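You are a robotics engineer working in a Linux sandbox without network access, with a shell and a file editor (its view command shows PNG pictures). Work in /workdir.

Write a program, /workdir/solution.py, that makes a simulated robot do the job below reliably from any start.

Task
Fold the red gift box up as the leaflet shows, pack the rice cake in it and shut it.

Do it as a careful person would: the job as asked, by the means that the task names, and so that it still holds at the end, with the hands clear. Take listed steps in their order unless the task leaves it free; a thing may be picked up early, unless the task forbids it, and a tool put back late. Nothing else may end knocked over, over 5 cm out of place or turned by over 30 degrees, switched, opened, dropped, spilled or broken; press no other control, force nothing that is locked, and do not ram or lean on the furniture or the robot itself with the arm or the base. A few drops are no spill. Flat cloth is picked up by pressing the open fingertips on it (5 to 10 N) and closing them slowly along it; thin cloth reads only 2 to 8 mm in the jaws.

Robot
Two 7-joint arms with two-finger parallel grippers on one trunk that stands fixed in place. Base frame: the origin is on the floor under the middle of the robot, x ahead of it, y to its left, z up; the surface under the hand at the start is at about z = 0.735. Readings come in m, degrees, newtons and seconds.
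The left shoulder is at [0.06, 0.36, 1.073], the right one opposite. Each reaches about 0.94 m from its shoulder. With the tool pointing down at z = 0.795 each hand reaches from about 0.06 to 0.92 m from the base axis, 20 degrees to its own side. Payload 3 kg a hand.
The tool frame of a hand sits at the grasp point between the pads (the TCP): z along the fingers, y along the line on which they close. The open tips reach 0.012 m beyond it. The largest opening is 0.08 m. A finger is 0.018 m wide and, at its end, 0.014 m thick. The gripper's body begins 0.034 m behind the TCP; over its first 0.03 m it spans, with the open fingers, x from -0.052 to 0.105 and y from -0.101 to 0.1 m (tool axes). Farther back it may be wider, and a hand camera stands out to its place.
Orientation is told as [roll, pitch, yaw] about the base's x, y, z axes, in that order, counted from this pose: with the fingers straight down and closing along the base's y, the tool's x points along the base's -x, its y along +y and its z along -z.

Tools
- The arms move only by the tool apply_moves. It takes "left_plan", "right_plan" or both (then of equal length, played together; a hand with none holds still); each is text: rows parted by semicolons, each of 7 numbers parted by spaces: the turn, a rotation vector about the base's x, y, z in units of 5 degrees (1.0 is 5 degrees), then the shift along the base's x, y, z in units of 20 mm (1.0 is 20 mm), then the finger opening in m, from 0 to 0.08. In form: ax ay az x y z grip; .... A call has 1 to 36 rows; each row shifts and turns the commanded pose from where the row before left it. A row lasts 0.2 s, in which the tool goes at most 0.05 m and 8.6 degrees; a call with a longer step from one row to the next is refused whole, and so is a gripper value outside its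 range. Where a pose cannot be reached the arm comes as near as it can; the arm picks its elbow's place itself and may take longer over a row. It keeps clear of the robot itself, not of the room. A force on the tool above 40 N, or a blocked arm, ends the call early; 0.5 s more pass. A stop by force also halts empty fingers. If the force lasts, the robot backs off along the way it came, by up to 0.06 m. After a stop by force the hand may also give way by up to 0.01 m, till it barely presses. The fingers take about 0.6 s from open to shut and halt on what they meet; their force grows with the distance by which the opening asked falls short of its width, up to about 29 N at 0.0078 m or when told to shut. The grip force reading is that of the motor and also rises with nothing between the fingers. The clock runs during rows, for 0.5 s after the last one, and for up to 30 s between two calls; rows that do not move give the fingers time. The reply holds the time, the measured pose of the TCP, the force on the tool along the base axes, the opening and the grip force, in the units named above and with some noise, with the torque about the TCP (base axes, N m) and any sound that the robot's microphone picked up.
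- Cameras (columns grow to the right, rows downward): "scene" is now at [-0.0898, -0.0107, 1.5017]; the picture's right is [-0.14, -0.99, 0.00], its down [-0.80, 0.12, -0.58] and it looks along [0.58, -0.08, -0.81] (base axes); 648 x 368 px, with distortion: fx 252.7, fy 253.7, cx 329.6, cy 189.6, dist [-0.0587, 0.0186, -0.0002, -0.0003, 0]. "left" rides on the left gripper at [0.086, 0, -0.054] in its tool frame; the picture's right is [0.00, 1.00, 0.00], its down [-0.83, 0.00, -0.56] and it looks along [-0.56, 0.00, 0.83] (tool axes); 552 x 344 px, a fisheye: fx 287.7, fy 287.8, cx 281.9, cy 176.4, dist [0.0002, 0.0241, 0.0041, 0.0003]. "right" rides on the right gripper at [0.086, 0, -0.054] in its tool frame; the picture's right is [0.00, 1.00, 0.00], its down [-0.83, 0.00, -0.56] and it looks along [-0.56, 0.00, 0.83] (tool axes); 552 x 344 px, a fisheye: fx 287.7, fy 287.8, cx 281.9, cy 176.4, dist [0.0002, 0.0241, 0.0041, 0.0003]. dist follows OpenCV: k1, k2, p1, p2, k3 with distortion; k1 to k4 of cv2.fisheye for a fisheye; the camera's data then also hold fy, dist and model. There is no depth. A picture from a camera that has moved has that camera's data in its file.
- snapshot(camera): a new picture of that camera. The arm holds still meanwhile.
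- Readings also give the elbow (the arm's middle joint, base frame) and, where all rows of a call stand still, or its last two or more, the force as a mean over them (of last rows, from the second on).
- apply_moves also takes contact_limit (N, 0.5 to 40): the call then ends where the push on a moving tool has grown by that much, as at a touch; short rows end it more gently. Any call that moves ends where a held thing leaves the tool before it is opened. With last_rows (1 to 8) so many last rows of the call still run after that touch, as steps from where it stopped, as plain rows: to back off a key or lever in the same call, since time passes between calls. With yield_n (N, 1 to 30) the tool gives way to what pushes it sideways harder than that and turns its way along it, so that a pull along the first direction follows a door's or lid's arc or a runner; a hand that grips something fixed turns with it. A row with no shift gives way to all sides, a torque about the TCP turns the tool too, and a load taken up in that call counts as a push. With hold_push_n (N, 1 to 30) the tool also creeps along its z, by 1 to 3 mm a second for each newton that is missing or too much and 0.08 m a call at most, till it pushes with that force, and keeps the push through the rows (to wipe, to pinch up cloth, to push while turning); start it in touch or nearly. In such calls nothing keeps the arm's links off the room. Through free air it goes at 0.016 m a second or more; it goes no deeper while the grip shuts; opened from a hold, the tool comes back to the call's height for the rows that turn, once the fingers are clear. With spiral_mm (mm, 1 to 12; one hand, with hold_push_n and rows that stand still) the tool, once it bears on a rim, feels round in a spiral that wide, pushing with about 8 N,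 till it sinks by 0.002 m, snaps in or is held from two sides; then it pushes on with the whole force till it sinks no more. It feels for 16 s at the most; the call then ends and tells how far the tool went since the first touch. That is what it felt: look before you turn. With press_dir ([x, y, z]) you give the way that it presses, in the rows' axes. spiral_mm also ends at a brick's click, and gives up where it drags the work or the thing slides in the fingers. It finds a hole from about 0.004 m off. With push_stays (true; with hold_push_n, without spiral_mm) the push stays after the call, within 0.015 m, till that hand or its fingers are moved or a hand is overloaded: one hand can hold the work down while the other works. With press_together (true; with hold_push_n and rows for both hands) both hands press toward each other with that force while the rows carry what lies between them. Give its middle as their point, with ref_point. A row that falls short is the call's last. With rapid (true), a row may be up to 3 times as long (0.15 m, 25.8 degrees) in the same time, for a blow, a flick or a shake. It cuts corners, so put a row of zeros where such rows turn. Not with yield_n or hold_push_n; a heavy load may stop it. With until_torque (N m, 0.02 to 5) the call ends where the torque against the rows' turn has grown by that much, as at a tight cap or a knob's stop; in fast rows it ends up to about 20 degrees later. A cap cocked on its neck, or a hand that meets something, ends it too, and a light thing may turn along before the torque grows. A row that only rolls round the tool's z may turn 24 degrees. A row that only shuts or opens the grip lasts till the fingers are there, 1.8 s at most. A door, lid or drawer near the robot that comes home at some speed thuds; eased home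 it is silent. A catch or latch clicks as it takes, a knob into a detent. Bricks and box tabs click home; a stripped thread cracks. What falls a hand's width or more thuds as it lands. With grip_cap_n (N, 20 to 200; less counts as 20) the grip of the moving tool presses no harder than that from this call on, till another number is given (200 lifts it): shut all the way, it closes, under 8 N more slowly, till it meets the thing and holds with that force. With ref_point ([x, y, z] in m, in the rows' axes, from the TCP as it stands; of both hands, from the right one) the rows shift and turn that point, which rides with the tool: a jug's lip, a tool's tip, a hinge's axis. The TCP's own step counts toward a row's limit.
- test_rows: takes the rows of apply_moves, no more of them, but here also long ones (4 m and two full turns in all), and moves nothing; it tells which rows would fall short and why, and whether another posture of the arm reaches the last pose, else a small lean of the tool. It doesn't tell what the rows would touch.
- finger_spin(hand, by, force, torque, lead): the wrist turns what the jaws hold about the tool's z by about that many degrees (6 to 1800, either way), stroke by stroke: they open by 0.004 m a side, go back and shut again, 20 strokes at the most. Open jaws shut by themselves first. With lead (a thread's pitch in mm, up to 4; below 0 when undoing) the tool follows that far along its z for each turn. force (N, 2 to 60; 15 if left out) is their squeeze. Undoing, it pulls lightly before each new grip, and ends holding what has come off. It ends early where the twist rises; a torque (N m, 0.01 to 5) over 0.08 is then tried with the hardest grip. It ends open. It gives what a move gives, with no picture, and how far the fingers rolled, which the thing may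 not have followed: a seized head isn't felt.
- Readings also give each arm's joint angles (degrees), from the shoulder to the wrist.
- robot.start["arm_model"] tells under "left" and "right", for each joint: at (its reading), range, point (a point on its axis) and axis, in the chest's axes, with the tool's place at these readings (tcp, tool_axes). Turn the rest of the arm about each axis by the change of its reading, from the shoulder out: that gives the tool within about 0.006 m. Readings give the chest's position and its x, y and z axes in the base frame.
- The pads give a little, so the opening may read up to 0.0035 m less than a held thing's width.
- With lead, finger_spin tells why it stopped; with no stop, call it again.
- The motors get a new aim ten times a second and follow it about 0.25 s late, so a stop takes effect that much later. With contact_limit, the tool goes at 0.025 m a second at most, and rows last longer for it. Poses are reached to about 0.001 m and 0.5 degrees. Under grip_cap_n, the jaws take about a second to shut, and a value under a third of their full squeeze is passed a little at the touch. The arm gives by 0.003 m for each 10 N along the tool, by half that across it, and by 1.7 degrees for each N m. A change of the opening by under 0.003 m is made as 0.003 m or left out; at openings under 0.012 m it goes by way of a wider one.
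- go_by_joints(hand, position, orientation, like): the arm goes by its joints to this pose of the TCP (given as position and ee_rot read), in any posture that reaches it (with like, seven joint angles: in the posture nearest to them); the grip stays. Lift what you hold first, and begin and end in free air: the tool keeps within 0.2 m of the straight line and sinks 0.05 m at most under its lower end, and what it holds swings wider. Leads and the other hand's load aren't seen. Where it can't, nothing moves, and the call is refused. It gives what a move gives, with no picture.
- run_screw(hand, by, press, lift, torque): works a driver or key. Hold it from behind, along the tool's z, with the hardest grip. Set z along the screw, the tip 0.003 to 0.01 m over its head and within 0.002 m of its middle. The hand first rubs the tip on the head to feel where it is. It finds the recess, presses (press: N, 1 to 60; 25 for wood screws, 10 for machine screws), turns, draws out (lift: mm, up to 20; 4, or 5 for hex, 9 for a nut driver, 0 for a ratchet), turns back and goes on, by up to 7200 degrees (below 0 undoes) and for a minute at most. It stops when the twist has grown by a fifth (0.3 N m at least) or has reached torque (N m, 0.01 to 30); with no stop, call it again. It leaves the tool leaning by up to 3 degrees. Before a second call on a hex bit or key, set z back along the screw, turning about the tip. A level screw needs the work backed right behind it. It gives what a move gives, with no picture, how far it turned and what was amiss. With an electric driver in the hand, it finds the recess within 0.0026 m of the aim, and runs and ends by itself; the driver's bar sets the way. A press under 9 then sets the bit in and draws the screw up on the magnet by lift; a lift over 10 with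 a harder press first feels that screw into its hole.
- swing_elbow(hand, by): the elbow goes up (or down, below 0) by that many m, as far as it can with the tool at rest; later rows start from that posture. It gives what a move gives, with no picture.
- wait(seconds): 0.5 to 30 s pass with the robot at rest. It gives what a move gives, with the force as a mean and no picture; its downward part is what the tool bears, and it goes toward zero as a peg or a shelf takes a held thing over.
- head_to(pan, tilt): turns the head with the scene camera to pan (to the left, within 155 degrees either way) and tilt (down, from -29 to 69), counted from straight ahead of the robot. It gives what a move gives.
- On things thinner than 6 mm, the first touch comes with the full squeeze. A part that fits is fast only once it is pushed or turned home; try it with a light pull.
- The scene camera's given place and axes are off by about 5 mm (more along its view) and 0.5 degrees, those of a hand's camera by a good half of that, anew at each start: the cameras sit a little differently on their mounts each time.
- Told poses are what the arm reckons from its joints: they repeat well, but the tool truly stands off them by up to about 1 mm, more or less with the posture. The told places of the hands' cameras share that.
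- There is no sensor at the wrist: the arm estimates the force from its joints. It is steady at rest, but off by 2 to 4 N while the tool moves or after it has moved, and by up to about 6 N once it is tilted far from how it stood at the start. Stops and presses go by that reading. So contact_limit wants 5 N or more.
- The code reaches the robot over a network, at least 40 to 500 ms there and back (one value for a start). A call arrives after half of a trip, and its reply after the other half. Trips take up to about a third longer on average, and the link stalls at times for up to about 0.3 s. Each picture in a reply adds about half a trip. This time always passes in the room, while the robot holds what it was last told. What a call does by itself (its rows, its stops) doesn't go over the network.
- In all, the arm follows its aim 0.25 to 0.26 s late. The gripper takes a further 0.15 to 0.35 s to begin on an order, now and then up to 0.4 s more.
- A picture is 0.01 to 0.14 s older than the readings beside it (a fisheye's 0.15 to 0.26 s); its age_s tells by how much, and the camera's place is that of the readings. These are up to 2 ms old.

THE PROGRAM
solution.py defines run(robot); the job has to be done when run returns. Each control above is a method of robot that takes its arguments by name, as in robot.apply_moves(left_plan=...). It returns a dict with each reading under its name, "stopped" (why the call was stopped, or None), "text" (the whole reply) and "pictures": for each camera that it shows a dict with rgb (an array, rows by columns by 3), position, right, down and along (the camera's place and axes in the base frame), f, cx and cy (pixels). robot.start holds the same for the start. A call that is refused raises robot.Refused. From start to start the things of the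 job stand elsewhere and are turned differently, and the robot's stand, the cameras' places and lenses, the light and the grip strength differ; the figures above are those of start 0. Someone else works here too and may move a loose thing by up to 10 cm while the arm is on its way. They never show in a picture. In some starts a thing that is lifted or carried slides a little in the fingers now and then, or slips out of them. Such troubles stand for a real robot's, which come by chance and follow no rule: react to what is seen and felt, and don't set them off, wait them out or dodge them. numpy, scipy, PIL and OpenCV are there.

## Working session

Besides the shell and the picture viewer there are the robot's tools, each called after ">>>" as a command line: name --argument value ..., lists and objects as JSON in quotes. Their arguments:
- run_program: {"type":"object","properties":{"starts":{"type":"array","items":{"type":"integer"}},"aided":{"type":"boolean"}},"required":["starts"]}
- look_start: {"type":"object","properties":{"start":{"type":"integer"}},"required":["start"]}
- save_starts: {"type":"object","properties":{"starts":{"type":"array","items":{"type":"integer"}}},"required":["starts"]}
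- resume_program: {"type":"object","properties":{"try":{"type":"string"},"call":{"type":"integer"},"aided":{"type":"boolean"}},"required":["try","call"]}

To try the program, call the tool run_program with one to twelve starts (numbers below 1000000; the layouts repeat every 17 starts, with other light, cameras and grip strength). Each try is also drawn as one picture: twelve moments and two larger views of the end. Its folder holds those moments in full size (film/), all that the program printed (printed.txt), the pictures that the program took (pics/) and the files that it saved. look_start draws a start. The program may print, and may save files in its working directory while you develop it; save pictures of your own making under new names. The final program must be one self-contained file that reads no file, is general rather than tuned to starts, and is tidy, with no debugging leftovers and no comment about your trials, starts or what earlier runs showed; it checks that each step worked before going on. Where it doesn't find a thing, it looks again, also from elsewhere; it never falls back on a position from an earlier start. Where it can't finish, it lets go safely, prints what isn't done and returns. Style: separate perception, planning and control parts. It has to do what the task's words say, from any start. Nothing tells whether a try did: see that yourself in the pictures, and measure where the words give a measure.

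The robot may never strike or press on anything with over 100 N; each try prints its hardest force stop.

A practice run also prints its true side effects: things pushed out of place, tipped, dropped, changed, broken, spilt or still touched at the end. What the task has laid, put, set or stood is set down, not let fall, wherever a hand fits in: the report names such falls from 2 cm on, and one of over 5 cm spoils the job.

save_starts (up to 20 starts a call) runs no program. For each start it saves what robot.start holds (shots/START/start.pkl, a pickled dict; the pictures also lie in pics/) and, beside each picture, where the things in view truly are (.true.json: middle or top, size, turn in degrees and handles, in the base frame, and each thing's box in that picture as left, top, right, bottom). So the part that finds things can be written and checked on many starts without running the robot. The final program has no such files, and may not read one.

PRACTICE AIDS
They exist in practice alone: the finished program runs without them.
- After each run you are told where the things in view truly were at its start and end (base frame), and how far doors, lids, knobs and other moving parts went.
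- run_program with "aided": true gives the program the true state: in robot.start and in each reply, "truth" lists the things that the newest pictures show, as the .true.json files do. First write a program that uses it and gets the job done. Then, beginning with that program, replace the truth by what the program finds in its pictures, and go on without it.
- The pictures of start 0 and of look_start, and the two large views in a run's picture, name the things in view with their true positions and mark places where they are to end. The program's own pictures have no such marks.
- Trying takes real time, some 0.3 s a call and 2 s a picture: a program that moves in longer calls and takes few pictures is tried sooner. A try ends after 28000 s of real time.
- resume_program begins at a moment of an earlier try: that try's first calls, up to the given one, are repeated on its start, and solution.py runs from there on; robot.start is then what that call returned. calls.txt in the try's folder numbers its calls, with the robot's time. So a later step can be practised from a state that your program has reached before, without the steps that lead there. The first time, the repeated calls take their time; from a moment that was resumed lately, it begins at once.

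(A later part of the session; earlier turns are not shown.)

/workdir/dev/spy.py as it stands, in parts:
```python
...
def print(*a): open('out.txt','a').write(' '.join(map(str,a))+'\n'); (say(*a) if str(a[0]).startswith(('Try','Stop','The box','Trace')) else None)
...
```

```bash
cd /workdir; ls runs | tail -20; for s in 0 15; do echo "== $s"; cut -c1-260 runs/036_start$s/out.txt | head -40; done
```

```text
035_start10
035_start16
035_start3
035_start5
035_start8
036_start0
036_start10
036_start11
036_start12
036_start13
036_start14
036_start15
036_start2
036_start4
036_start6
036_start7
036_start9
037_start0
037_start14
037_start4
== 0
7 survey t=12 d[-4. -2.] y1 t0 |  | l[0. 0. 0.] g75.9/0 r[-0. -1.  0.] g75.9/0 HOP
11 survey t=16 d[-4. -2.] y1 t0 |  | l[ 1. -1.  2.] g75.9/0 r[ 1. -0.  0.] g75.9/0 
    calibrate 14 [-0.  0.  0.] [ 1. -1.  0. -2.  4. -4.] [ 2. -0. -3.  1.  1.  1.] [ 1. -2.  5. -3.  2. -2.]
    cake 14 [488.  82. 765.] t0 err [-1. -0. -2. -0.] 
16 over_cake t=22 d[ 0. -0.] y-0 t0 |  | l[-1. -0.  0.] g72.0/0 r[ 0.  1. -0.] g75.9/0 HOP
    cake 19 [488.  82. 765.] t0 err [-1.  0. -0.  0.] 
20 over_cake t=25 d[ 0. -0.] y-0 t0 |  | l[-1.  0.  2.] g72.0/0 r[ 1. -1.  0.] g75.9/0 
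    cake 23 [488.  82. 765.] t0 err [ 0.  2. -6.  2.] 
24 over_cake t=28 d[ 0. -0.] y-0 t0 |  | l[ 0. -0.  2.] g72.0/0 r[ 0. -0.  0.] g75.9/0 
25 astride_cake t=30 d[ 0. -0.] y-0 t0 |  | l[-1. -1.  1.] g72.0/0 r[ 0. -1. -1.] g75.9/0 
    cake 28 [488.  82. 765.] t0 err [-1.  4. -3.  7.] 
29 lift_cake t=34 d[ 0. -0.] y-0 t0 |  | l[-0.  0. -3.] g36.4/7 r[ 1. -1. -1.] g75.9/0 
30 set_cake_down t=39 d[ 0. -0.] y-0 t0 |  | l[-1. -0.  1.] g60.3/0 r[ 1. -0. -1.] g75.9/0 
31 over_cake t=41 d[ 0. -0.] y-0 t0 |  | l[-1. -1.  1.] g72.3/0 r[ 0. -0. -0.] g75.9/0 
    cake 34 [591. 155. 756.] t0 err [-2. -1. -0.  0.] 
35 survey t=45 d[ 0. -0.] y-0 t0 |  | l[ 1. -1.  1.] g76.4/0 r[ 0. -1. -1.] g75.9/0 
37 slide_forward t=55 d[-47.  -5.] y-1 t0 |  | l[-1. -0.  1.] g4.7/0 r[-0.  0. -1.] g4.4/0 HOP right hand out of reach, approached as far as the arm can: row 23 (row 23: the arm can't take that pose from this posture; short by 0.02 m and 2.0 degrees) TROUBLE a
Trying to slide the blank over the board's edge: a hand fell short.
38 draw_back t=56 d[-47.  -5.] y-1 t0 |  | l[ 0. -1.  1.] g4.7/0 r[-0. -0. -1.] g4.4/0 right hand out of reach, approached as far as the arm can: row 1 (row 1: joint 4 at its end (1 is at the shoulder); short by 0.019 m and 0.0 degrees) TROUBLE a hand fell sho
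Trying to ease the back crease: a hand fell short.
39 draw_back t=58 d[-47.  -5.] y-1 t0 |  | l[-0.  0.  1.] g4.7/0 r[ 0.  0. -1.] g4.4/0 
    look 42 2.8s guess[47.  6.  1.] got[ 0.  0. -0.]  
43 press_blank t=66 d[-0. -0.] y0 t0 |  | l[-0. -1.  2.] g4.7/0 r[-6. -2. 29.] g75.7/0 
44 ease_back_crease t=73 d[2. 1.] y-1 t3 | B=3 | l[-1. -1.  3.] g23.9/0 r[-3. -1. 28.] g75.7/0 
46 press_blank+leave_front_edge t=77 d[2. 1.] y-1 t0 | B=12 | l[-1. -0.  3.] g23.9/0 r[1. 0. 4.] g75.4/0 STOP stopped in row 8 (right hand): the force on the tool passed its limit at 40 N (the readings are from after the STOP stopped in row 8 (right hand): the
Trying to ease the back crease: stopped in row 8 (right hand): the force on the tool passed its limit at 43 N (the readings are from after the stop); the commanded pose is now the measured one.
47 draw_back t=79 d[3. 1.] y-1 t12 |  | l[-0. -1.  2.] g23.9/0 r[ 0. -0.  1.] g75.7/0 
    look 50 2.0s guess[-3. -1.  1.] got[-0.  1.  0.] F+24 B-14 ASSIST
51 press_blank t=84 d[0. 0.] y0 t12 | ro=2 | l[ 0. -1.  3.] g23.9/0 r[-6. -2. 24.] g75.4/0 
52 ease_back_crease t=89 d[0. 0.] y0 t3 | B=3 | l[ 0. -0.  3.] g23.9/0 r[-5.  3. 25.] g75.4/0 
54 press_blank+leave_front_edge t=94 d[-0.  1.] y0 t0 | B=12 ro=-0 | l[-3. -1.  2.] g23.9/0 r[1. 1. 8.] g75.7/0 STOP stopped in row 10 (right hand): the force on the tool passed its limit at 40 N (the readings are from after th STOP stopped in row 4 (right han
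Trying to ease the back crease: stopped in row 4 (right hand): the force on the tool passed its limit at 42 N (the readings are from after the stop); the commanded pose is now the measured one.
55 draw_back t=95 d[1. 1.] y0 t13 |  | l[-1. -1.  2.] g23.9/0 r[1. 1. 1.] g75.7/0 
    look 58 3.1s guess[-1. -1.  0.] got[-0.  1.  0.] F+24 B-14 ASSIST
Stopped: could not ease the back crease. Not done: front and back wall, ears and outer walls, inner walls, opening the lid, packing the rice cake, lid wings and tuck flap, shutting the lid.
59  t=101 d[0. 0.] y0 t13 |  | l[-1. -1.  2.] g23.9/0 r[0. 1. 2.] g75.7/0 
60 draw_back t=102 d[0. 0.] y0 t13 |  | l[-0. -2.  2.] g23.9/0 r[ 1. -1.  1.] g75.7/0 
61 draw_back t=103 d[0. 0.] y0 t13 |  | l[-1. -1.  3.] g23.9/0 r[ 1. -1.  1.] g75.7/0 
== 15
6 survey t=11 d[-11.  -3.] y2 t0 |  | l[ 1. -2.  1.] g76.0/0 r[-0.  1. -0.] g76.0/0 
10 survey t=14 d[-11.  -3.] y2 t0 |  | l[-0. -1. -0.] g76.0/0 r[0. 2. 1.] g76.0/0 
    calibrate 13 [-0. -1. -0.] [ 1. -2.  5. -2.  1.  1.] [ 0. -1.  4. -2.  5.  0.] [ 1. -2.  4.  1.  0. -2.]
    cake 13 [507. 112. 765.] t0 err [-2. -1. -0.  1.] 
15 slide_forward t=25 d[-49.  -5.] y-1 t0 |  | l[-0. -2. -1.] g3.6/0 r[-0. -0. -2.] g4.2/0 HOP right hand out of reach, approached as far as the arm can: row 24 (row 24: the arm can't take that pose from this posture; short by 0.02 m and 2.0 degrees) TROUBLE a
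Trying to slide the blank over the board's edge: a hand fell short.
16 draw_back t=27 d[-49.  -5.] y-1 t0 |  | l[ 1. -2. -2.] g3.6/0 r[ 1. -1.  0.] g4.2/0 
    look 19 3.6s guess[49.  5.  1.] got[ 1. -2. -0.]  
20 slide_forward t=36 d[-1.  2.] y-1 t0 |  | l[ 0. -1. -1.] g3.6/0 r[-1.  0. -2.] g4.2/0 right hand out of reach, approached as far as the arm can: row 19 (row 19: the arm would meet the robot's body; short by 0.015 m and 1.0 degrees) TROUBLE a hand fell short
Trying to slide the blank over the board's edge: a hand fell short.
21 draw_back t=38 d[-1.  2.] y-1 t0 |  | l[ 0. -3. -2.] g3.6/0 r[ 1.  1. -0.] g4.2/0 
    look 24 2.8s guess[ 1. -2.  1.] got[-1. -2.  1.] F+8 ASSIST
25 slide_forward t=46 d[-1.  0.] y0 t0 |  | l[ 1. -2. -2.] g3.6/0 r[ 0.  0. -2.] g4.2/0 right hand out of reach, approached as far as the arm can: row 21 (row 21: the arm would meet the robot's body; short by 0.016 m and 1.0 degrees) TROUBLE a hand fell short
Trying to slide the blank over the board's edge: a hand fell short.
26 draw_back t=47 d[-1.  0.] y0 t0 |  | l[ 1. -2. -1.] g3.6/0 r[ 1. -1.  0.] g4.2/0 
    look 29 2.7s guess[1. 0. 0.] got[-1. -1.  0.] F+9 ASSIST
Stopped: could not slide the blank over the board's edge. Not done: front and back wall, ears and outer walls, inner walls, opening the lid, packing the rice cake, lid wings and tuck flap, shutting the lid.
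30  t=51 d[0. 0.] y0 t0 |  | l[ 1. -2. -0.] g23.7/0 r[ 1. -1.  0.] g24.2/0 
31 draw_back t=52 d[0. 0.] y0 t0 |  | l[ 0. -2. -0.] g23.7/0 r[1. 1. 1.] g24.2/0 
32 draw_back t=54 d[0. 0.] y0 t0 |  | l[ 0. -2. -1.] g23.7/0 r[-1.  1. -1.] g24.2/0 
```

```bash
cd /workdir; for d in runs/036_start*; do echo $d $(grep -c "look " $d/out.txt) $(grep -c ASSIST $d/out.txt); done; cut -c1-240 runs/036_start2/out.txt
```

```text
runs/036_start0 3 2
runs/036_start10 30 3
runs/036_start11 31 1
runs/036_start12 31 2
runs/036_start13 31 2
runs/036_start14 21 4
runs/036_start15 3 2
runs/036_start2 29 4
runs/036_start4 29 4
runs/036_start6 30 1
runs/036_start7 5 2
runs/036_start9 29 2
6 survey t=12 d[-5. -6.] y0 t0 |  | l[ 1.  1. -1.] g75.9/0 r[0. 0. 0.] g75.9/0 
10 survey t=17 d[-5. -6.] y0 t0 |  | l[ 1. -0. -0.] g75.9/0 r[ 0. -1.  1.] g75.9/0 
    calibrate 13 [ 0.  0. -0.] [ 2. -2. -2.  1.  3. -9.] [-2.  0.  4. -2. -2.  2.] [ 1.  1.  2. -1. -3.  3.]
    cake 13 [546. 253. 765.] t0 err [ 1. -1.  0. -1.] 
15 slide_forward t=27 d[-48.  -6.] y-1 t0 |  | l[ 2. -0. -2.] g3.9/0 r[ 0.  0. -0.] g3.9/0 HOP
    look 18 0.4s guess[-1.  6.  1.] got[ 1.  0. -0.]  
19 reach_over_blank t=32 d[-1. -0.] y0 t0 |  | l[ 1. -2. -0.] g23.9/0 r[-0. -0.  1.] g76.2/0 
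20 press_blank t=34 d[-1. -0.] y0 t0 |  | l[ 1. -2. -0.] g23.9/0 r[-3. -5. 23.] g76.2/0 
22 ease_back_crease t=41 d[2. 2.] y0 t2 | B=2 | l[ 2. -1.  0.] g23.9/0 r[ 1. -3. 21.] g76.2/0 HOP
23 press_blank+leave_front_edge t=44 d[1. 2.] y-1 t0 | B=11 | l[1. 1. 2.] g23.9/0 r[-7. -6. 35.] g76.2/0 
    look 26 1.5s guess[ 3. -2.  1.] got[-1. -1.  0.]  
27 fold_front_wall t=54 d[4. 2.] y-1 t0 | F=65 | l[ 1.  0. -0.] g23.9/0 r[-2. -4. 34.] g76.2/0 
    look 30 1.2s guess[-2. -2.  1.] got[ 1. -1.  0.]  
32 hold_side_flap t=62 d[-1. -0.] y-0 t0 |  | l[ 2.  1. 18.] g45.8/0 r[1. 0. 2.] g75.9/0 HOP STOP stopped (right hand): the force on the tool passed its limit at 40 N (the readings are from after the stop); t
34 fold_back_wall t=72 d[-7.  0.] y-1 t0 | B=62 | l[-2.  1. 18.] g45.8/0 r[-0.  0. -0.] g76.2/0 
    look 37 1.1s guess[-0. -0.  1.] got[ 1. -0.  0.]  
40 take_front_wall t=83 d[-1.  0.] y-0 t0 | F=62 | l[ 2. -0.  1.] g2.9/41 r[ 1. -0.  1.] g76.2/0 HOP STOP stopped in row 11 (left hand): the force on the tool passed its limit at 40 N (the readings are from after the
41 carry t=86 d[ 122. -127.] y2 t0 |  | l[ 0.  0. -0.] g2.9/41 r[-1.  1.  1.] g76.2/0 
    look 44 0.5s guess[ 1. -1.  0.] got[ 4. -2.  0.]  ASSIST
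45 fold_ear t=94 d[0. 0.] y0 t0 | B=53 rbe=70 | l[ 3. -0. -1.] g2.9/41 r[0. 1. 0.] g40.0/0 
    look 48 1.2s guess[0. 0. 0.] got[0. 1. 0.]  
49 fold_ear t=104 d[-0. -1.] y-0 t0 | rfe=70 | l[ 0. -1.  0.] g2.9/42 r[ 0. -0.  0.] g40.0/0 
    look 52 1.0s guess[0. 1. 0.] got[0. 1. 1.] B+12 ASSIST
53 raise_side t=114 d[0. 0.] y0 t0 | ro=45 | l[ 0.  0. -1.] g2.9/41 r[ 2. -0.  1.] g44.2/0 
    look 56 0.8s guess[0. 0. 0.] got[ 1.  1. -0.]  
57 take_lid~ t=122 d[-1. -1.] y0 t0 | B=55 | l[-0. -0.  1.] g2.9/41 r[0. 0. 1.] g2.9/41 
58 let_go_front t=125 d[-0. -1.] y0 t0 |  | l[-0. -1.  1.] g39.8/0 r[ 1. -0.  1.] g2.9/42 
    look 61 0.2s guess[ 0.  1. -0.] got[ 0.  0. -0.]  
63 fold_ear~ t=135 d[-0. -0.] y0 t0 | F=58 lfe=67 | l[ 2.  1. -0.] g39.8/0 r[1. 1. 1.] g2.9/41 HOP
    look 66 0.7s guess[ 0.  0. -0.] got[-2. -1. -0.] B+7 ASSIST
67 fold_ear~ t=144 d[0. 0.] y0 t0 | lbe=76 | l[-0. -0.  0.] g39.8/0 r[1. 1. 1.] g2.9/41 
    look 70 0.6s guess[0. 0. 0.] got[ 1. -1.  0.]  
71 set_gap~ t=148 d[-1.  1.] y-0 t0 |  | l[-0. -0.  0.] g39.8/0 r[1. 1. 1.] g29.9/0 
    look 74 0.7s guess[ 1. -1.  0.] got[ 1. -1.  0.]  
75 retake_lid~ t=152 d[-2.  1.] y-0 t0 |  | l[-1.  0.  0.] g39.8/0 r[ 1. -0.  2.] g2.9/41 
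77 raise_side~ t=162 d[-1.  2.] y-0 t0 | lo=46 | l[ 0.  0. -1.] g43.7/0 r[ 2. -0.  2.] g2.9/42 HOP
    look 80 1.1s guess[ 1. -2.  0.] got[ 1. -1. -0.]  
81 swing_lid~ t=167 d[-4.  1.] y0 t0 | B=80 Lid=4 | l[ 1.  1. -1.] g43.7/0 r[2. 2. 2.] g2.9/41 
    look 84 1.0s guess[-0. -0. -0.] got[ 1. -0. -0.]  
86 bar_side~ t=179 d[14.  1.] y-2 t0 | F=85 B=87 Lid=-1 lfe=90 lbe=90 lo=90 lt=90 ro=18 | l[-2.  8. 16.] g0.0/32 r[ 4. -3.  2.] g2.9/41 
87 let_go_lid~ t=182 d[15. -0.] y-2 t0 |  | l[-1.  6. 16.] g0.0/32 r[1. 2. 0.] g39.8/0 
88 park t=187 d[15. -0.] y-2 t0 |  | l[ 0.  4. 14.] g0.0/32 r[0. 1. 1.] g39.8/0 
    look 91 1.6s guess[-0.  1.  2.] got[ 0. -1.  0.]  
93 roll_side t=201 d[1. 1.] y-0 t0 | B=83 rfe=89 rbe=89 ro=90 rt=92 ri=50 | l[-1.  1. 15.] g0.0/32 r[0. 0. 1.] g47.8/1 
94 seat_side t=202 d[ 0. -0.] y-0 t0 | ri=71 | l[ 1.  0. 14.] g0.0/32 r[ 0.  7. -1.] g24.7/3 
95 squeeze_side t=204 d[1. 0.] y-0 t0 | lbe=92 rt=70 ri=110 | l[ 0.  1. 15.] g0.0/32 r[-0. -3.  4.] g9.1/27 
96 press_side+squeeze_side t=207 d[1. 0.] y-0 t0 | B=87 lbe=89 rt=85 ri=95 | l[ 1.  1. 14.] g0.0/32 r[-2. -6. 21.] g9.6/17 heard: click
97 squeeze_side t=210 d[1. 1.] y-0 t0 | F=88 rt=89 ri=92 | l[ 0.  1. 15.] g0.0/32 r[ 1. -2. -1.] g9.4/41 
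98 leave_side t=214 d[1. 1.] y-0 t0 |  | l[ 2.  1. 14.] g0.0/32 r[-0.  1.  2.] g40.3/0 
    look 101 0.4s guess[-1. -1.  0.] got[-0. -2.  0.]  
102 take_lid~ t=223 d[0. 1.] y-0 t0 |  | l[ 1.  1. 15.] g0.0/31 r[ 1. -1.  1.] g2.9/41 
103 lift_bar~ t=226 d[-1.  1.] y-0 t0 | lfe=83 lbe=83 lo=46 lt=53 | l[ 2. -1.  0.] g0.0/32 r[-1. -1.  1.] g2.9/41 
104 set_gap~ t=227 d[-1.  1.] y-0 t0 |  | l[ 2. -1.  1.] g0.0/32 r[-1. -1.  1.] g29.9/0 
    look 107 0.9s guess[ 1. -1.  0.] got[ 0. -0.  0.]  
108 retake_lid~ t=231 d[-0.  0.] y-0 t0 |  | l[ 2. -1.  1.] g0.0/32 r[-1. -1.  2.] g2.9/41 
109 roll_side~ t=239 d[1. 2.] y-0 t0 | lfe=89 lbe=89 lo=88 lt=98 li=42 | l[1. 1. 3.] g47.6/1 r[1. 1. 1.] g2.9/41 
110 seat_side~ t=241 d[2. 4.] y-1 t0 | li=63 | l[ 2. -4. -0.] g23.9/1 r[0. 3. 2.] g2.9/42 
111 squeeze_side~ t=243 d[ 3. -0.] y-0 t0 | lt=71 li=109 | l[-0.  2.  3.] g9.4/15 r[ 1. -2.  3.] g2.9/41 
112 press_side+squeeze_side~ t=246 d[ 3. -0.] y-0 t0 | lt=82 li=98 | l[ 1.  5. 19.] g9.6/15 r[ 1. -2.  3.] g2.9/41 heard: click
113 squeeze_side~ t=248 d[ 2. -0.] y-0 t0 | lt=90 li=90 | l[ 2.  2. -0.] g9.4/41 r[ 1. -2.  2.] g2.9/40 
114 let_go_lid~ t=250 d[ 2. -1.] y-0 t0 | B=90 | l[ 1.  0. -1.] g9.4/41 r[ 1.  0. -0.] g39.8/0 
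115 leave_side~ t=254 d[ 2. -1.] y-0 t0 |  | l[ 1. -1.  2.] g40.3/0 r[1. 1. 1.] g39.8/0 
    look 118 0.3s guess[-2.  1.  0.] got[ 1. -1.  0.]  
120 clamp_side t=265 d[-1.  1.] y-0 t0 |  | l[2. 0. 1.] g40.3/0 r[ 0. -0. -1.] g9.4/41 HOP
121 fold_wing~ t=273 d[-1.  2.] y-0 t0 | lw=76 | l[1. 1. 2.] g60.3/0 r[ 0.  1. -0.] g9.4/41 
    look 124 1.0s guess[ 1. -1.  0.] got[1. 1. 0.]  
126 push_lid_back~ t=287 d[-1. -1.] y-0 t0 | Lid=-51 | l[ 3. -0. -0.] g40.0/0 r[1. 0. 1.] g9.4/41 
    look 129 0.8s guess[ 1. -0.  0.] got[ 1. -0.  0.]  
130 leave_side t=294 d[-1.  0.] y-0 t0 |  | l[ 1. -1.  1.] g40.0/0 r[ 1. -0.  0.] g40.3/0 
    look 133 0.6s guess[ 1. -0.  0.] got[ 0. -1. -0.]  
134 over_cake t=299 d[-0.  1.] y0 t0 |  | l[0. 0. 1.] g72.0/0 r[1. 1. 0.] g40.3/0 
    cake 137 [546. 253. 765.] t0 err [ 1. -2. -0. -0.] 
138 over_cake t=302 d[-0.  1.] y0 t0 |  | l[1. 2. 1.] g72.0/0 r[ 2.  0. -0.] g40.3/0 
    cake 141 [546. 253. 765.] t0 err [ 1. -2. -0. -0.] 
142 over_cake t=305 d[-0.  1.] y0 t0 |  | l[0. 1. 0.] g72.0/0 r[1. 0. 0.] g40.3/0 
143 astride_cake t=307 d[-0.  1.] y0 t0 |  | l[ 1. -1.  2.] g72.0/0 r[1. 0. 0.] g40.3/0 
    cake 146 [546. 253. 765.] t0 err [ 1. -1.  0.  2.] 
147 lift_cake t=312 d[-0.  1.] y0 t0 |  | l[ 2. -0. -2.] g35.6/9 r[1. 0. 0.] g40.3/0 
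148 bring_cake+lay_cake t=316 d[-0.  1.] y0 t0 |  | l[ 3. -1. -1.] g35.6/9 r[ 0. -1.  1.] g40.3/0 
    held 151 [ 447. -163.  868.] t14 err [ 0. -2. -0. -1.] 
152 lay_cake t=322 d[1. 1.] y0 t0 |  | l[1. 1. 2.] g47.6/0 r[ 1. -0.  1.] g40.3/0 
    look 155 0.3s guess[-1. -1. -0.] got[ 0. -0. -0.]  
    inside True [14.  2. 23.] 
159 park~ t=328 d[-0.  0.] y0 t0 |  | l[1. 1. 1.] g39.8/0 r[ 1. -0.  1.] g40.3/0 
161 take_lid~ t=338 d[-0.  0.] y0 t0 |  | l[0. 0. 1.] g39.8/0 r[0. 1. 1.] g2.9/41 HOP
162 set_lid~ t=341 d[4. 1.] y0 t1 | Lid=-6 | l[ 2. -1. -1.] g39.8/0 r[ 1. -0. -2.] g2.9/41 
    look 165 1.0s guess[-3. -2. -0.] got[-0. -2.  0.]  
166 fold_tuck t=350 d[-1.  1.] y-0 t1 | T=64 | l[2. 0. 1.] g75.7/0 r[-0.  0.  0.] g2.9/41 
    look 169 0.8s guess[ 1. -1.  0.] got[ 0.  0. -0.]  
171 take_side_wall t=360 d[-0. -1.] y0 t1 |  | l[ 0.  2. -1.] g9.6/42 r[ 2. -1. -0.] g2.9/41 HOP
172 let_go_lid~ t=362 d[-1. -1.] y0 t0 | Lid=-11 | l[ 1. -2. -0.] g9.6/41 r[ 1.  1. -0.] g39.8/0 
    look 175 1.0s guess[ 1.  1. -0.] got[ 1. -0. -0.]  
178 fold_wing t=377 d[-1.  0.] y0 t0 | Lid=-19 rw=72 | l[ 2. -0. -0.] g9.6/42 r[ 1. -0.  0.] g59.8/0 HOP
    look 181 0.7s guess[ 1. -0. -0.] got[ 0.  0. -1.]  
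182 park t=381 d[-0. -0.] y1 t0 |  | l[ 1. -1. -0.] g9.6/41 r[1. 0. 1.] g39.8/0 
183 leave_side~ t=385 d[-0. -0.] y1 t0 |  | l[ 1. -1.  2.] g39.5/0 r[ 0. -0.  0.] g39.8/0 
    look 186 0.8s guess[ 0.  0. -1.] got[-0.  1. -0.]  
188 take_wings+wings_in+crease_lid t=400 d[-10.   2.] y1 t0 | Lid=32 lw=86 rw=86 | l[ 1.  2. -1.] g34.6/0 r[ 2. -0.  0.] g34.8/0 
    look 191 0.7s guess[ 6. -2. -1.] got[ 1.  0. -0.]  
192 hold_wall_top~ t=408 d[4. 1.] y2 t0 | Lid=41 | l[ 2.  2. -0.] g34.6/0 r[-4. -4. 22.] g40.0/1 
195 take_ridge+lower_lid+tuck_in+press_lid~ t=425 d[4. 1.] y2 t0 | Lid=92 T=88 lw=89 rw=89 | l[-0. -1.  2.] g30.9/0 r[ 5. -3. 19.] g39.3/0 STOP stopped in row 13 (left hand): the held thing left the tool; the commanded pose is now the measu
196 park t=427 d[3. 2.] y1 t0 |  | l[-0. -1.  2.] g30.9/0 r[1. 0. 1.] g39.8/0 
197 park~ t=429 d[3. 2.] y1 t0 |  | l[-0.  1.  1.] g39.8/0 r[1. 0. 0.] g39.8/0 
    look 200 1.5s guess[ 2. -2. -1.] gotNone  ASSIST
The box is folded, packed and shut.
```

```bash
cd /workdir; for d in runs/036_start*; do echo "== $d"; grep -E "STOP|Trying|out of reach|Stopped" $d/out.txt | grep -v "^Trying.*stopped in" | sed -e 's/the force on the tool passed its limit at/F=/g; s/(the readings are from after[^S]*//g; s/the commanded pose is now[^S]*//g; s/stopped in //g' | cut -c1-230; done | grep -v "036_start0\b" | head -120
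```

```text
37 slide_forward t=55 d[-47.  -5.] y-1 t0 |  | l[-1. -0.  1.] g4.7/0 r[-0.  0. -1.] g4.4/0 HOP right hand out of reach, approached as far as the arm can: row 23 (row 23: the arm can't take that pose from this posture; short by 0.0
Trying to slide the blank over the board's edge: a hand fell short.
38 draw_back t=56 d[-47.  -5.] y-1 t0 |  | l[ 0. -1.  1.] g4.7/0 r[-0. -0. -1.] g4.4/0 right hand out of reach, approached as far as the arm can: row 1 (row 1: joint 4 at its end (1 is at the shoulder); short by 0.019 m and 0.0 de
Trying to ease the back crease: a hand fell short.
46 press_blank+leave_front_edge t=77 d[2. 1.] y-1 t0 | B=12 | l[-1. -0.  3.] g23.9/0 r[1. 0. 4.] g75.4/0 STOP row 8 (right hand): F= 40 N STOP row 8 (right hand): F= 43 N 
54 press_blank+leave_front_edge t=94 d[-0.  1.] y0 t0 | B=12 ro=-0 | l[-3. -1.  2.] g23.9/0 r[1. 1. 8.] g75.7/0 STOP row 10 (right hand): F= 40 N STOP row 4 (right hand): F= 42 N 
Stopped: could not ease the back crease. Not done: front and back wall, ears and outer walls, inner walls, opening the lid, packing the rice cake, lid wings and tuck flap, shutting the lid.
== runs/036_start10
212 take_ridge+lower_lid+tuck_in+press_lid~ t=458 d[17.  3.] y-6 t0 | Lid=55 T=46 rw=89 | l[ 1. -1. -0.] g30.8/0 r[-0. -3. 11.] g40.0/1 STOP row 12 (left hand): the held thing left the tool; 
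Trying to shut the lid: it has not worked yet.
220 take_ridge+lower_lid+tuck_in+press_lid~ t=480 d[0. 0.] y0 t0 | Lid=92 T=88 lw=89 | l[ 3. -1. -1.] g32.1/0 r[-1. -2. 19.] g39.9/0 STOP row 33 (left hand): the held thing left the tool; 
== runs/036_start11
171 take_side_wall t=365 d[4. 2.] y-1 t0 | lt=86 | l[-0.  1.  6.] g28.8/0 r[ 2. -1.  4.] g2.8/35 HOP STOP row 20 (left hand): F= 51 N STOP row 5 (left hand): F= 42 N 
178 take_side_wall t=376 d[ 0. -1.] y0 t0 | li=92 | l[ 0. -1.  4.] g28.4/0 r[ 3. -0.  4.] g2.8/34 HOP STOP row 11 (left hand): F= 59 N STOP row 5 (left hand): F= 56 N 
184 take_side_wall t=386 d[-2. -0.] y1 t0 |  | l[1. 1. 1.] g9.6/36 r[ 3. -0.  6.] g2.8/35 STOP row 11 (left hand): F= 45 N 
208 take_ridge+lower_lid+tuck_in+press_lid~ t=452 d[4. 2.] y2 t0 | Lid=91 T=88 lw=89 rw=89 | l[ 1. -1. -0.] g31.0/0 r[ 2. -2. 18.] g39.6/0 STOP row 13 (left hand): the held thing left the tool; 
== runs/036_start12
Trying to fold the right double wall: it has not worked yet.
200 take_ridge+lower_lid+tuck_in+press_lid~ t=379 d[16.  1.] y-4 t0 | F=91 Lid=54 T=49 rw=89 | l[ 1. -2.  1.] g30.8/0 r[-4. -1. 14.] g39.5/0 STOP row 12 (left hand): the held thing left the tool; 
Trying to shut the lid: it has not worked yet.
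208 take_ridge+lower_lid+tuck_in+press_lid~ t=398 d[1. 0.] y-1 t0 | Lid=90 T=90 lw=89 | l[ 0. -0.  1.] g31.2/0 r[ 1. -2. 16.] g39.9/0 STOP row 35 (left hand): the held thing left the tool; 
== runs/036_start13
111 ~ t=212 d[ 0. -2.] y0 t0 | Lid=-3 lt=91 li=90 | l[-2. -1.  6.] g9.5/11 r[-1.  4.  2.] g2.9/39 heard: click STOP row 4 (left hand): the held thing left the tool; 
174 take_side_wall t=313 d[ 5. -4.] y-2 t0 | F=91 | l[-1.  0.  7.] g0.0/28 r[ 2. -3.  2.] g2.9/39 HOP STOP row 20 (left hand): F= 59 N STOP row 6 (left hand): F= 42 N 
Trying to guide the wings into the box: it has not worked yet.
209 take_ridge+lower_lid+tuck_in+press_lid~ t=390 d[2. 4.] y3 t0 | Lid=91 T=88 lw=89 rw=89 | l[-1.  1.  1.] g31.0/0 r[-4. -0. 20.] g40.4/2 STOP row 12 (left hand): the held thing left the tool; 
== runs/036_start14
143 lift_cake t=280 d[-0. -1.] y-0 t0 |  | l[-0. -0. -1.] g34.2/0 r[-1. -0.  1.] g40.5/0 STOP row 3 (left hand): the held thing left the tool; 
Trying to pick the rice cake up: it has not worked yet.
159 lift_cake t=298 d[-0.  0.] y-0 t0 |  | l[ 0. -0. -3.] g34.4/2 r[ 1. -0. -0.] g40.5/0 STOP row 2 (left hand): the held thing left the tool; 
Trying to pick the rice cake up: it has not worked yet.
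175 lift_cake t=315 d[-0.  0.] y-0 t0 |  | l[-1.  1. -4.] g33.8/1 r[ 1.  1. -1.] g40.5/0 STOP row 3 (left hand): the held thing left the tool; 
Trying to pick the rice cake up: it has not worked yet.
Stopped: could not pick the rice cake up. Not done: packing the rice cake, lid wings and tuck flap, shutting the lid.
== runs/036_start15
15 slide_forward t=25 d[-49.  -5.] y-1 t0 |  | l[-0. -2. -1.] g3.6/0 r[-0. -0. -2.] g4.2/0 HOP right hand out of reach, approached as far as the arm can: row 24 (row 24: the arm can't take that pose from this posture; short by 0.0
Trying to slide the blank over the board's edge: a hand fell short.
20 slide_forward t=36 d[-1.  2.] y-1 t0 |  | l[ 0. -1. -1.] g3.6/0 r[-1.  0. -2.] g4.2/0 right hand out of reach, approached as far as the arm can: row 19 (row 19: the arm would meet the robot's body; short by 0.015 m and 1.0 degr
Trying to slide the blank over the board's edge: a hand fell short.
25 slide_forward t=46 d[-1.  0.] y0 t0 |  | l[ 1. -2. -2.] g3.6/0 r[ 0.  0. -2.] g4.2/0 right hand out of reach, approached as far as the arm can: row 21 (row 21: the arm would meet the robot's body; short by 0.016 m and 1.0 degre
Trying to slide the blank over the board's edge: a hand fell short.
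Stopped: could not slide the blank over the board's edge. Not done: front and back wall, ears and outer walls, inner walls, opening the lid, packing the rice cake, lid wings and tuck flap, shutting the lid.
== runs/036_start2
32 hold_side_flap t=62 d[-1. -0.] y-0 t0 |  | l[ 2.  1. 18.] g45.8/0 r[1. 0. 2.] g75.9/0 HOP STOP stopped (right hand): F= 40 N 
40 take_front_wall t=83 d[-1.  0.] y-0 t0 | F=62 | l[ 2. -0.  1.] g2.9/41 r[ 1. -0.  1.] g76.2/0 HOP STOP row 11 (left hand): F= 40 N 
195 take_ridge+lower_lid+tuck_in+press_lid~ t=425 d[4. 1.] y2 t0 | Lid=92 T=88 lw=89 rw=89 | l[-0. -1.  2.] g30.9/0 r[ 5. -3. 19.] g39.3/0 STOP row 13 (left hand): the held thing left the tool; 
== runs/036_start4
32 hold_side_flap t=60 d[-2.  1.] y0 t0 |  | l[ 2.  1. 19.] g46.2/0 r[ 0. -2. 33.] g76.4/0 STOP row 11 (left hand): F= 40 N 
195 take_ridge+lower_lid+tuck_in+press_lid~ t=403 d[3. 2.] y1 t0 | Lid=91 T=88 lw=89 rw=89 | l[ 4.  1. -1.] g30.8/0 r[-2. -2. 18.] g40.0/1 STOP row 13 (left hand): the held thing left the tool; 
== runs/036_start6
172 take_side_wall t=296 d[2. 3.] y-2 t0 |  | l[-1.  2.  4.] g27.6/0 r[-0. -2.  5.] g2.9/31 HOP STOP row 20 (left hand): F= 58 N STOP row 5 (left hand): F= 55 N 
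201 take_ridge+lower_lid+tuck_in+press_lid~ t=360 d[4. 2.] y3 t0 | Lid=92 T=88 lw=89 rw=89 | l[-0. -1.  1.] g30.9/0 r[ 0.  1. 19.] g39.8/0 STOP row 12 (left hand): the held thing left the tool; 
== runs/036_start7
54 fold_back_wall~ t=78 d[2. 1.] y0 t0 |  | l[-0.  0. -0.] g76.4/0 r[-2.  0. 13.] g45.8/0 HOP HOP left hand out of reach, approached as far as the arm can: row 3 (row 3: the arm is stretched; short by 0.017 m and 0.0 degrees) TROU
Trying to fold the back wall: a hand fell short.
63 fold_back_wall~ t=92 d[ 1. -2.] y0 t0 |  | l[-0.  0.  1.] g76.4/0 r[-5.  3. 27.] g45.8/0 HOP HOP left hand out of reach, approached as far as the arm can: row 3 (row 3: the arm is stretched; short by 0.019 m and 0.0 degrees) TR
Trying to fold the back wall: a hand fell short.
69 hold_side_flap~ t=100 d[0. 1.] y0 t0 |  | l[ 1.  1. -0.] g76.4/0 r[-3.  0. 16.] g46.0/0 STOP row 9 (right hand): F= 41 N 
71 fold_back_wall~ t=102 d[0. 1.] y0 t0 |  | l[ 1.  1. -0.] g76.4/0 r[-3.  0. 16.] g46.0/0 HOP left hand out of reach, approached as far as the arm can: row 1 (row 1: the arm is stretched; short by 0.035 m and 0.0 degrees) TROUBLE
Trying to fold the back wall: a hand fell short.
72 draw_back t=103 d[0. 1.] y0 t0 |  | l[ 0.  1. -1.] g76.4/0 r[-3.  0. 16.] g46.0/0 left hand out of reach, approached as far as the arm can: row 3 (row 3: the arm is stretched; short by 0.02 m and 0.0 degrees) TROUBLE a hand fel
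Stopped: a hand fell short. Not done: front and back wall, ears and outer walls, inner walls, opening the lid, packing the rice cake, lid wings and tuck flap, shutting the lid.
75 draw_back t=106 d[1. 1.] y0 t13 |  | l[0. 0. 0.] g76.4/0 r[-1. -2.  1.] g46.0/0 HOP left hand out of reach, approached as far as the arm can: row 2 (row 2: the arm is stretched; short by 0.02 m and 0.0 degrees) TROUBLE a hand f
== runs/036_start9
31 hold_side_flap t=53 d[3. 1.] y-1 t0 |  | l[-0. -1. 18.] g46.2/0 r[-3. -2. 37.] g76.0/0 HOP STOP row 11 (left hand): F= 40 N 
173 take_side_wall t=317 d[-1.  0.] y-0 t0 |  | l[ 1. -1.  3.] g9.5/28 r[-1. -0.  5.] g3.0/28 HOP STOP row 20 (left hand): F= 42 N 
197 take_ridge+lower_lid+tuck_in+press_lid~ t=378 d[4. 2.] y2 t0 | Lid=92 T=88 lw=89 rw=89 | l[-1. -1. -1.] g30.2/0 r[ 2. -0. 19.] g39.5/0 STOP row 13 (left hand): the held thing left the tool; 
```

```bash
cd /workdir; for d in runs/036_start*; do grep -B1 "ASSIST" $d/out.txt | grep -v "^--" | paste - - | awk -v d=${d#runs/036_} '{s=$0; sub(/t=[0-9]+ d.*\t/," ",s); print d, s}' | cut -c1-170; done; echo; cat dev/data.py; cat dev/v6.py
```

```text
start0 47 draw_back      look 50 2.0s guess[-3. -1.  1.] got[-0.  1.  0.] F+24 B-14 ASSIST
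start0 55 draw_back      look 58 3.1s guess[-1. -1.  0.] got[-0.  1.  0.] F+24 B-14 ASSIST
start10 161 astride_cake      cake 164 [586. 224. 756.] t0 err [-32.  46.  -2.  70.] ASSIST
start10 179 set_lid~      look 182 1.9s guess[-2.  0. -0.] gotNone  ASSIST
start10 214 park~      look 217 0.9s guess[-12.  -5.   6.] got[ 0. -1. -0.] Lid+47 T+39 ASSIST
start11 37 carry      look 40 0.5s guess[ 1. -1.  0.] got[ 0. -1.  1.] F-10 ASSIST
start12 202 park~      look 205 0.6s guess[-11.  -2.   4.] got[ 1. -1. -1.] Lid+48 T+38 lt-16 ASSIST
start12 210 park~      look 213 1.3s guess[ 4. -1.  1.] gotNone  ASSIST
start13 46 fold_ear      look 49 0.8s guess[3. 2. 0.] got[1. 0. 1.] F+7 ASSIST
start13 85 park      look 88 1.6s guess[1. 3. 2.] got[1. 4. 0.]  ASSIST
start14 37 carry      look 40 0.5s guess[ 1. -1.  0.] got[ 3. -4.  0.]  ASSIST
start14 45 fold_ear      look 48 1.1s guess[-0.  0.  0.] got[-1.  4.  0.]  ASSIST
start14 63 fold_ear~      look 66 0.9s guess[ 2.  0. -1.] got[ 0. -1. -0.] B+6 ASSIST
start14 170 astride_cake      cake 173 [558. 185. 765.] t0 err None ASSIST
start15 21 draw_back      look 24 2.8s guess[ 1. -2.  1.] got[-1. -2.  1.] F+8 ASSIST
start15 26 draw_back      look 29 2.7s guess[1. 0. 0.] got[-1. -1.  0.] F+9 ASSIST
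start2 41 carry      look 44 0.5s guess[ 1. -1.  0.] got[ 4. -2.  0.]  ASSIST
start2 49 fold_ear      look 52 1.0s guess[0. 1. 0.] got[0. 1. 1.] B+12 ASSIST
start2 63 fold_ear~      look 66 0.7s guess[ 0.  0. -0.] got[-2. -1. -0.] B+7 ASSIST
start2 197 park~      look 200 1.5s guess[ 2. -2. -1.] gotNone  ASSIST
start4 34 fold_back_wall      look 37 1.2s guess[-1.  0.  1.] got[ 2. -0.  0.] F-6 ASSIST
start4 40 carry      look 43 0.5s guess[ 0.  0. -1.] got[ 0. -1.  0.] F-7 ASSIST
start4 49 fold_ear      look 52 1.1s guess[3. 0. 0.] got[1. 1. 0.] B+8 ASSIST
start4 64 fold_ear~      look 67 0.7s guess[ 1.  0. -0.] got[-0. -1. -0.] B+8 ASSIST
start6 148 bring_cake+lay_cake      held 151 [ 458. -202.  868.] t16 err [-0. -7. -1. -2.] ASSIST
start7 55 draw_back      look 58 3.0s guess[-2. -1. -0.] got[ 0.  0. -1.] F+8 ASSIST
start7 64 draw_back      look 67 2.4s guess[-1.  2.  0.] got[ 1.  1. -1.] F+8 ASSIST
start9 144 astride_cake      cake 147 [556. 110. 765.] t0 err [-40.  63.  -0. -20.] ASSIST
start9 199 park~      look 202 1.6s guess[ 1. -2. -2.] gotNone  ASSIST

"""looks(run) -> list of (n, {camera: picture}, truth Box)"""
import json,glob
def picture(f):
    p=json.load(open(f[:-4]+'.json')); p['rgb']=cv2.imread(f)[...,::-1]; p['file']=f; return p
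def truth_box(th):
    b=th['red gift box']; return Box(Frame((b['centre'][0]*1000,b['centre'][1]*1000,744),b['yaw']+90),{c:th.get('red gift box '+c,{'now':0})['now'] for c in CREASES})
def looks(run):
    files=sorted(f for f in glob.glob(run+'/pics/*.png') if '/000_' not in f); th={}; out=[]; prev=None; k=0
    for r in map(json.loads,open(run+'/log.jsonl')):
        for t in r.get('truth',[]): th[t['name']]=t
        if r['call']=='snapshot' and k<len(files):
            f=files[k]; k+=1
            if prev!='snapshot': out.append([r['n'],{},None,None])
            out[-1][1][f[:-4].split('_')[-1]]=picture(f); out[-1][2]=truth_box(th); out[-1][3]=dict(th)
        prev=r['call']
    return out
def overlay(view,box,k=1,reach=2.5):
    im=cv2.resize(np.ascontiguousarray(view.picture['rgb'][...,::-1]),None,fx=k,fy=k,interpolation=cv2.INTER_CUBIC); im=cv2.convertScaleAbs(im,alpha=1.3); s=Shape(box); F=s.faces(view.place)
    for p in view.project(F[~s.hidden(view.place,F,RIM.owner)]): cv2.circle(im,tuple(np.int32((p+.5)*k)),0 if k<2 else 1,(255,255,0),-1)
    c,P,A,o,n=view.edges(s,reach)
    for p,e in zip(view.project(P+A*o[:,None]),o/n): cv2.circle(im,tuple(np.int32((p+.5)*k)),1,(0,255,0) if abs(e)<1.5 else (255,0,255),-1)
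    return im
def sheet(ims,cols,name='a'):
    H=max(i.shape[0] for i in ims);W=max(i.shape[1] for i in ims); ims=[cv2.copyMakeBorder(i,0,H-i.shape[0],0,W-i.shape[1],0) for i in ims]; ims+=[ims[0]*0]*(-len(ims)%cols)
    cv2.imwrite('/workdir/dev/%s.png'%name,np.vstack([np.hstack(ims[i:i+cols]) for i in range(0,len(ims),cols)]))
def err(box,true): return np.r_[true.frame.from_base(box.frame.origin)[:2],box.frame.yaw-true.frame.yaw]
"""locate_box on saved looks. v6.py mode runs: n nominal, h harsh, f fold failed, m moved"""
exec(open('/workdir/dev/off.py').read()); exec(open('/workdir/dev/data.py').read()); np.set_printoptions(precision=0)
exec(os.environ.get('PATCH',''))
S={v:k for k,v in LONG.items()}
for mode in sys.argv[1]:
  rng=np.random.default_rng(0); N=0; T=0; bad=[]; E2=[]
  for run in sys.argv[2:]:
    L=looks(run); E=Eyes(None); M=E.mounts; V=[View(p,M[c]) for l in L[:2] for c,p in l[1].items()]; E.calibrate(find_blank(V),V)
    name={}; prev=L[0][2]
    for l in open(run+'/out.txt'): name[int(l.split()[0])]=l.split()[1]
    for n,P,true,th in L[2:]:
        V=[View(p,M[c]) for c,p in P.items()]; ch=[c for c in CREASES if abs(true.angles[c]-prev.angles[c])>20 and 'top' not in c and 'inner' not in c][:2]; prev=true
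        if len(P)<2 or re.search('roll_side|wings_in|lower_lid|take_ridge|tuck_in|press_lid|hold_wall|bar_side',name.get(n-1,'')): continue
        A={c:a+rng.normal(0,3)*(8<abs(a)<80) for c,a in true.angles.items()}
        if mode=='f':
            ch=[c for c in ('front wall','back wall','right back ear','right front ear','right outer wall','left front ear','left back ear','left outer wall','left lid wing','tuck flap','right lid wing') if abs(true.angles[c])<12][:1]
            if not ch: continue
        for c in ch: A[c]+={'n':rng.normal(0,7),'m':0,'h':rng.choice([-25,25]),'f':60}[mode]
        g=Box(true.frame.moved(*rng.normal(0,25 if mode=='m' else 4,2),yaw=rng.normal(0,6 if mode=='m' else 1.5)),A)
        t0=time.time(); b=locate_box(g,V,ch); T+=time.time()-t0; N+=1; tag='%s/%d %s %s'%(run.split('start')[1],n,name.get(n-1,'')[:12],''.join(c[0] for c in P))
        if not b: bad.append(tag+' NONE'); continue
        e=err(b,true); E2.append(e); ae=' '.join('%s%+.0f'%(S[c],b.angles[c]-true.angles[c]) for c in CREASES if abs(b.angles[c]-true.angles[c])>(5 if S[c] in('F','B','Lid') else 13))
        if ae or np.abs(e).max()>3.5: bad.append('%s %s %s'%(tag,e,ae))
  print('MODE',mode,N,'%.2fs'%(T/N),'median',np.median(np.abs(E2),0).round(1).tolist(),'bad',len(bad)); print('  '+'; '.join(bad))
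```

```bash
cd /workdir; cat dev/x1.py; for s in 14 0 4; do echo "== $s"; cat runs/037_start$s/printed.txt | cut -c1-700; done; for d in runs/036_start*; do echo $d $(grep -E "lift_cake|bring_cake" $d/out.txt | grep -oE "l\[[^]]*\] g[0-9./]*" | tr '\n' ' ') max $(grep take_front_wall $d/out.txt | head -1| grep -oE "g[0-9.]*/[0-9]*" | head -1); done
```

```text
def run(robot):
    job=Job(robot); a=job.arms; a.spread_elbows(); c=SPY.cake(); f0=cake_frame(c); job.box=SPY.box()
    a.play(f0,over_cake(a.aimed(f0),70)); a.play(f0,[beat(BRISK,left=cake_jaws(6,72))]); out=[]
    def rd(r,tag): out.append('%s>%.1f/%.1f%s'%(tag,r['left_finger_gap']*1000,r['left_grip_force'],'!' if r['stopped'] else ''))
    def go(gaps,dz=0,**k): rd(robot.apply_moves(left_plan=';'.join('0 0 0 0 0 %g %g'%(dz*(-1)**i,g/1000) for i,g in enumerate(gaps)),**k),','.join('%g'%g for g in gaps))
    def wait(s): rd(robot.wait(seconds=s),'w')
    def t0(): go([34.2]*4); wait(0.5); go([34.2])
    def t1(): go([34.2]); wait(0.5); wait(1); go([34.2])
    def t2(): go([48]); go([34.2,34.2],0.02); wait(0.5); go([34.2])
    def t3(): go([48]); go([44.5,41,37.6,34.2],0.02); wait(0.5); go([34.2])
    def t4(): go([48]); go([37.5]); wait(0.5); go([34.2]); wait(0.5)
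    def t5(): go([34.2]*4,grip_cap_n=20); wait(0.5); go([34.2],grip_cap_n=200)
    for v,t in zip((-50,-30,-10,10,30,50),(t0,t1,t2,t3,t4,t5)):
        a.settle('left'); a.play(f0,[beat(BRISK,left=shifted(cake_jaws(6,72),v=v))]); out.clear(); t(); go([72]); print('X',t.__name__,' '.join(out[:-1]))
== 14
== 0
== 4
runs/036_start0 l[-0. 0. -3.] g36.4/7 max
runs/036_start10 l[-0. -1. -2.] g36.1/7 l[ 1. -1. -4.] g36.4/6 l[ 2. -0. -1.] g36.5/6 max g2.9/20
runs/036_start11 l[ 1. -2. -3.] g36.6/9 l[-0. -1. -3.] g36.6/9 max g2.8/35
runs/036_start12 l[ 2. -2. 0.] g35.7/7 l[ 0. -3. -3.] g35.7/8 max g2.7/40
runs/036_start13 l[-1. -0. -3.] g36.2/8 l[ 0. -2. -2.] g36.2/8 max g2.9/39
runs/036_start14 l[-0. -0. -1.] g34.2/0 l[ 0. -0. -3.] g34.4/2 l[-1. 1. -4.] g33.8/1 max g2.9/38
runs/036_start15 max
runs/036_start2 l[ 2. -0. -2.] g35.6/9 l[ 3. -1. -1.] g35.6/9 max g2.9/41
runs/036_start4 l[ 2. 1. -2.] g35.9/8 l[ 3. 3. -3.] g35.9/8 max g2.7/43
runs/036_start6 l[ 0. -0. -3.] g36.1/7 l[ 1. 1. -3.] g36.1/6 max g2.9/31
runs/036_start7 l[-0. -0. -4.] g36.1/9 max
runs/036_start9 l[-1. 1. -5.] g35.5/8 l[-2. -1. -4.] g35.5/8 max g3.0/28
```

```bash
cd /workdir; for s in 14 0 4; do echo "== $s"; grep "^X" runs/037_start$s/out.txt | cut -c1-700; done; python3 - <<'E'
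import json
for r in map(json.loads,open('/workdir/runs/036_start14/log.jsonl')):
    if 141<=r['n']<=146 or 158<=r['n']<=160:
        c=[t for t in r.get('truth',[]) if 'rice' in t['name']]
        print(r['n'],r['call'],r['time_s'],r['left_finger_gap'],r['left_grip_force'],r.get('stopped'),c[:1])
E
```

```text
== 14
X t0 34.2,34.2,34.2,34.2>34.6/0.4! w>34.6/2.6 34.2>34.6/2.8
X t1 34.2>31.9/5.1! w>34.8/7.5 w>30.8/22.2 34.2>34.8/2.7
X t2 48>47.7/0.0 34.2,34.2>32.7/3.6! w>32.5/3.2 34.2>32.5/3.4
X t3 48>47.5/0.0 44.5,41,37.6,34.2>32.5/4.3! w>32.5/3.3 34.2>32.5/3.8
X t4 48>47.5/0.0 37.5>36.3/2.4 w>35.9/1.5 34.2>33.6/2.6! w>33.8/2.8
X t5 34.2,34.2,34.2,34.2>34.0/2.3! w>34.0/2.4 34.2>34.0/2.6
== 0
X t0 34.2,34.2,34.2,34.2>36.1/6.4 w>36.1/6.2 34.2>36.1/6.3
X t1 34.2>36.4/6.6 w>36.4/6.5 w>36.4/6.3 34.2>36.4/6.4
X t2 48>47.6/0.1 34.2,34.2>36.4/7.4 w>36.4/7.4 34.2>36.4/7.6
X t3 48>48.4/0.0 44.5,41,37.6,34.2>36.4/7.2 w>36.4/6.9 34.2>36.4/7.6
X t4 48>48.4/0.0 37.5>38.7/4.2 w>38.7/3.6 34.2>36.4/7.3 w>36.4/8.0
X t5 34.2,34.2,34.2,34.2>36.4/7.1 w>36.4/7.8 34.2>36.4/7.9
== 4
X t0 34.2,34.2,34.2,34.2>35.6/6.6 w>35.6/6.8 34.2>35.6/7.1
X t1 34.2>36.2/6.1 w>36.2/6.8 w>36.2/6.9 34.2>36.2/6.7
X t2 48>48.3/0.0 34.2,34.2>35.9/8.0 w>35.9/7.5 34.2>35.9/7.9
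X t3 48>48.1/0.0 44.5,41,37.6,34.2>35.1/16.5 w>35.4/5.4 34.2>35.4/5.1
X t4 48>48.3/0.0 37.5>38.1/2.6 w>38.1/3.3 34.2>34.6/7.5 w>34.6/7.1
X t5 34.2,34.2,34.2,34.2>33.8/0.4! w>35.1/5.6 34.2>35.1/5.3Traceback (most recent call last):
  File "<stdin>", line 5, in <module>
KeyError: 'time_s'
```

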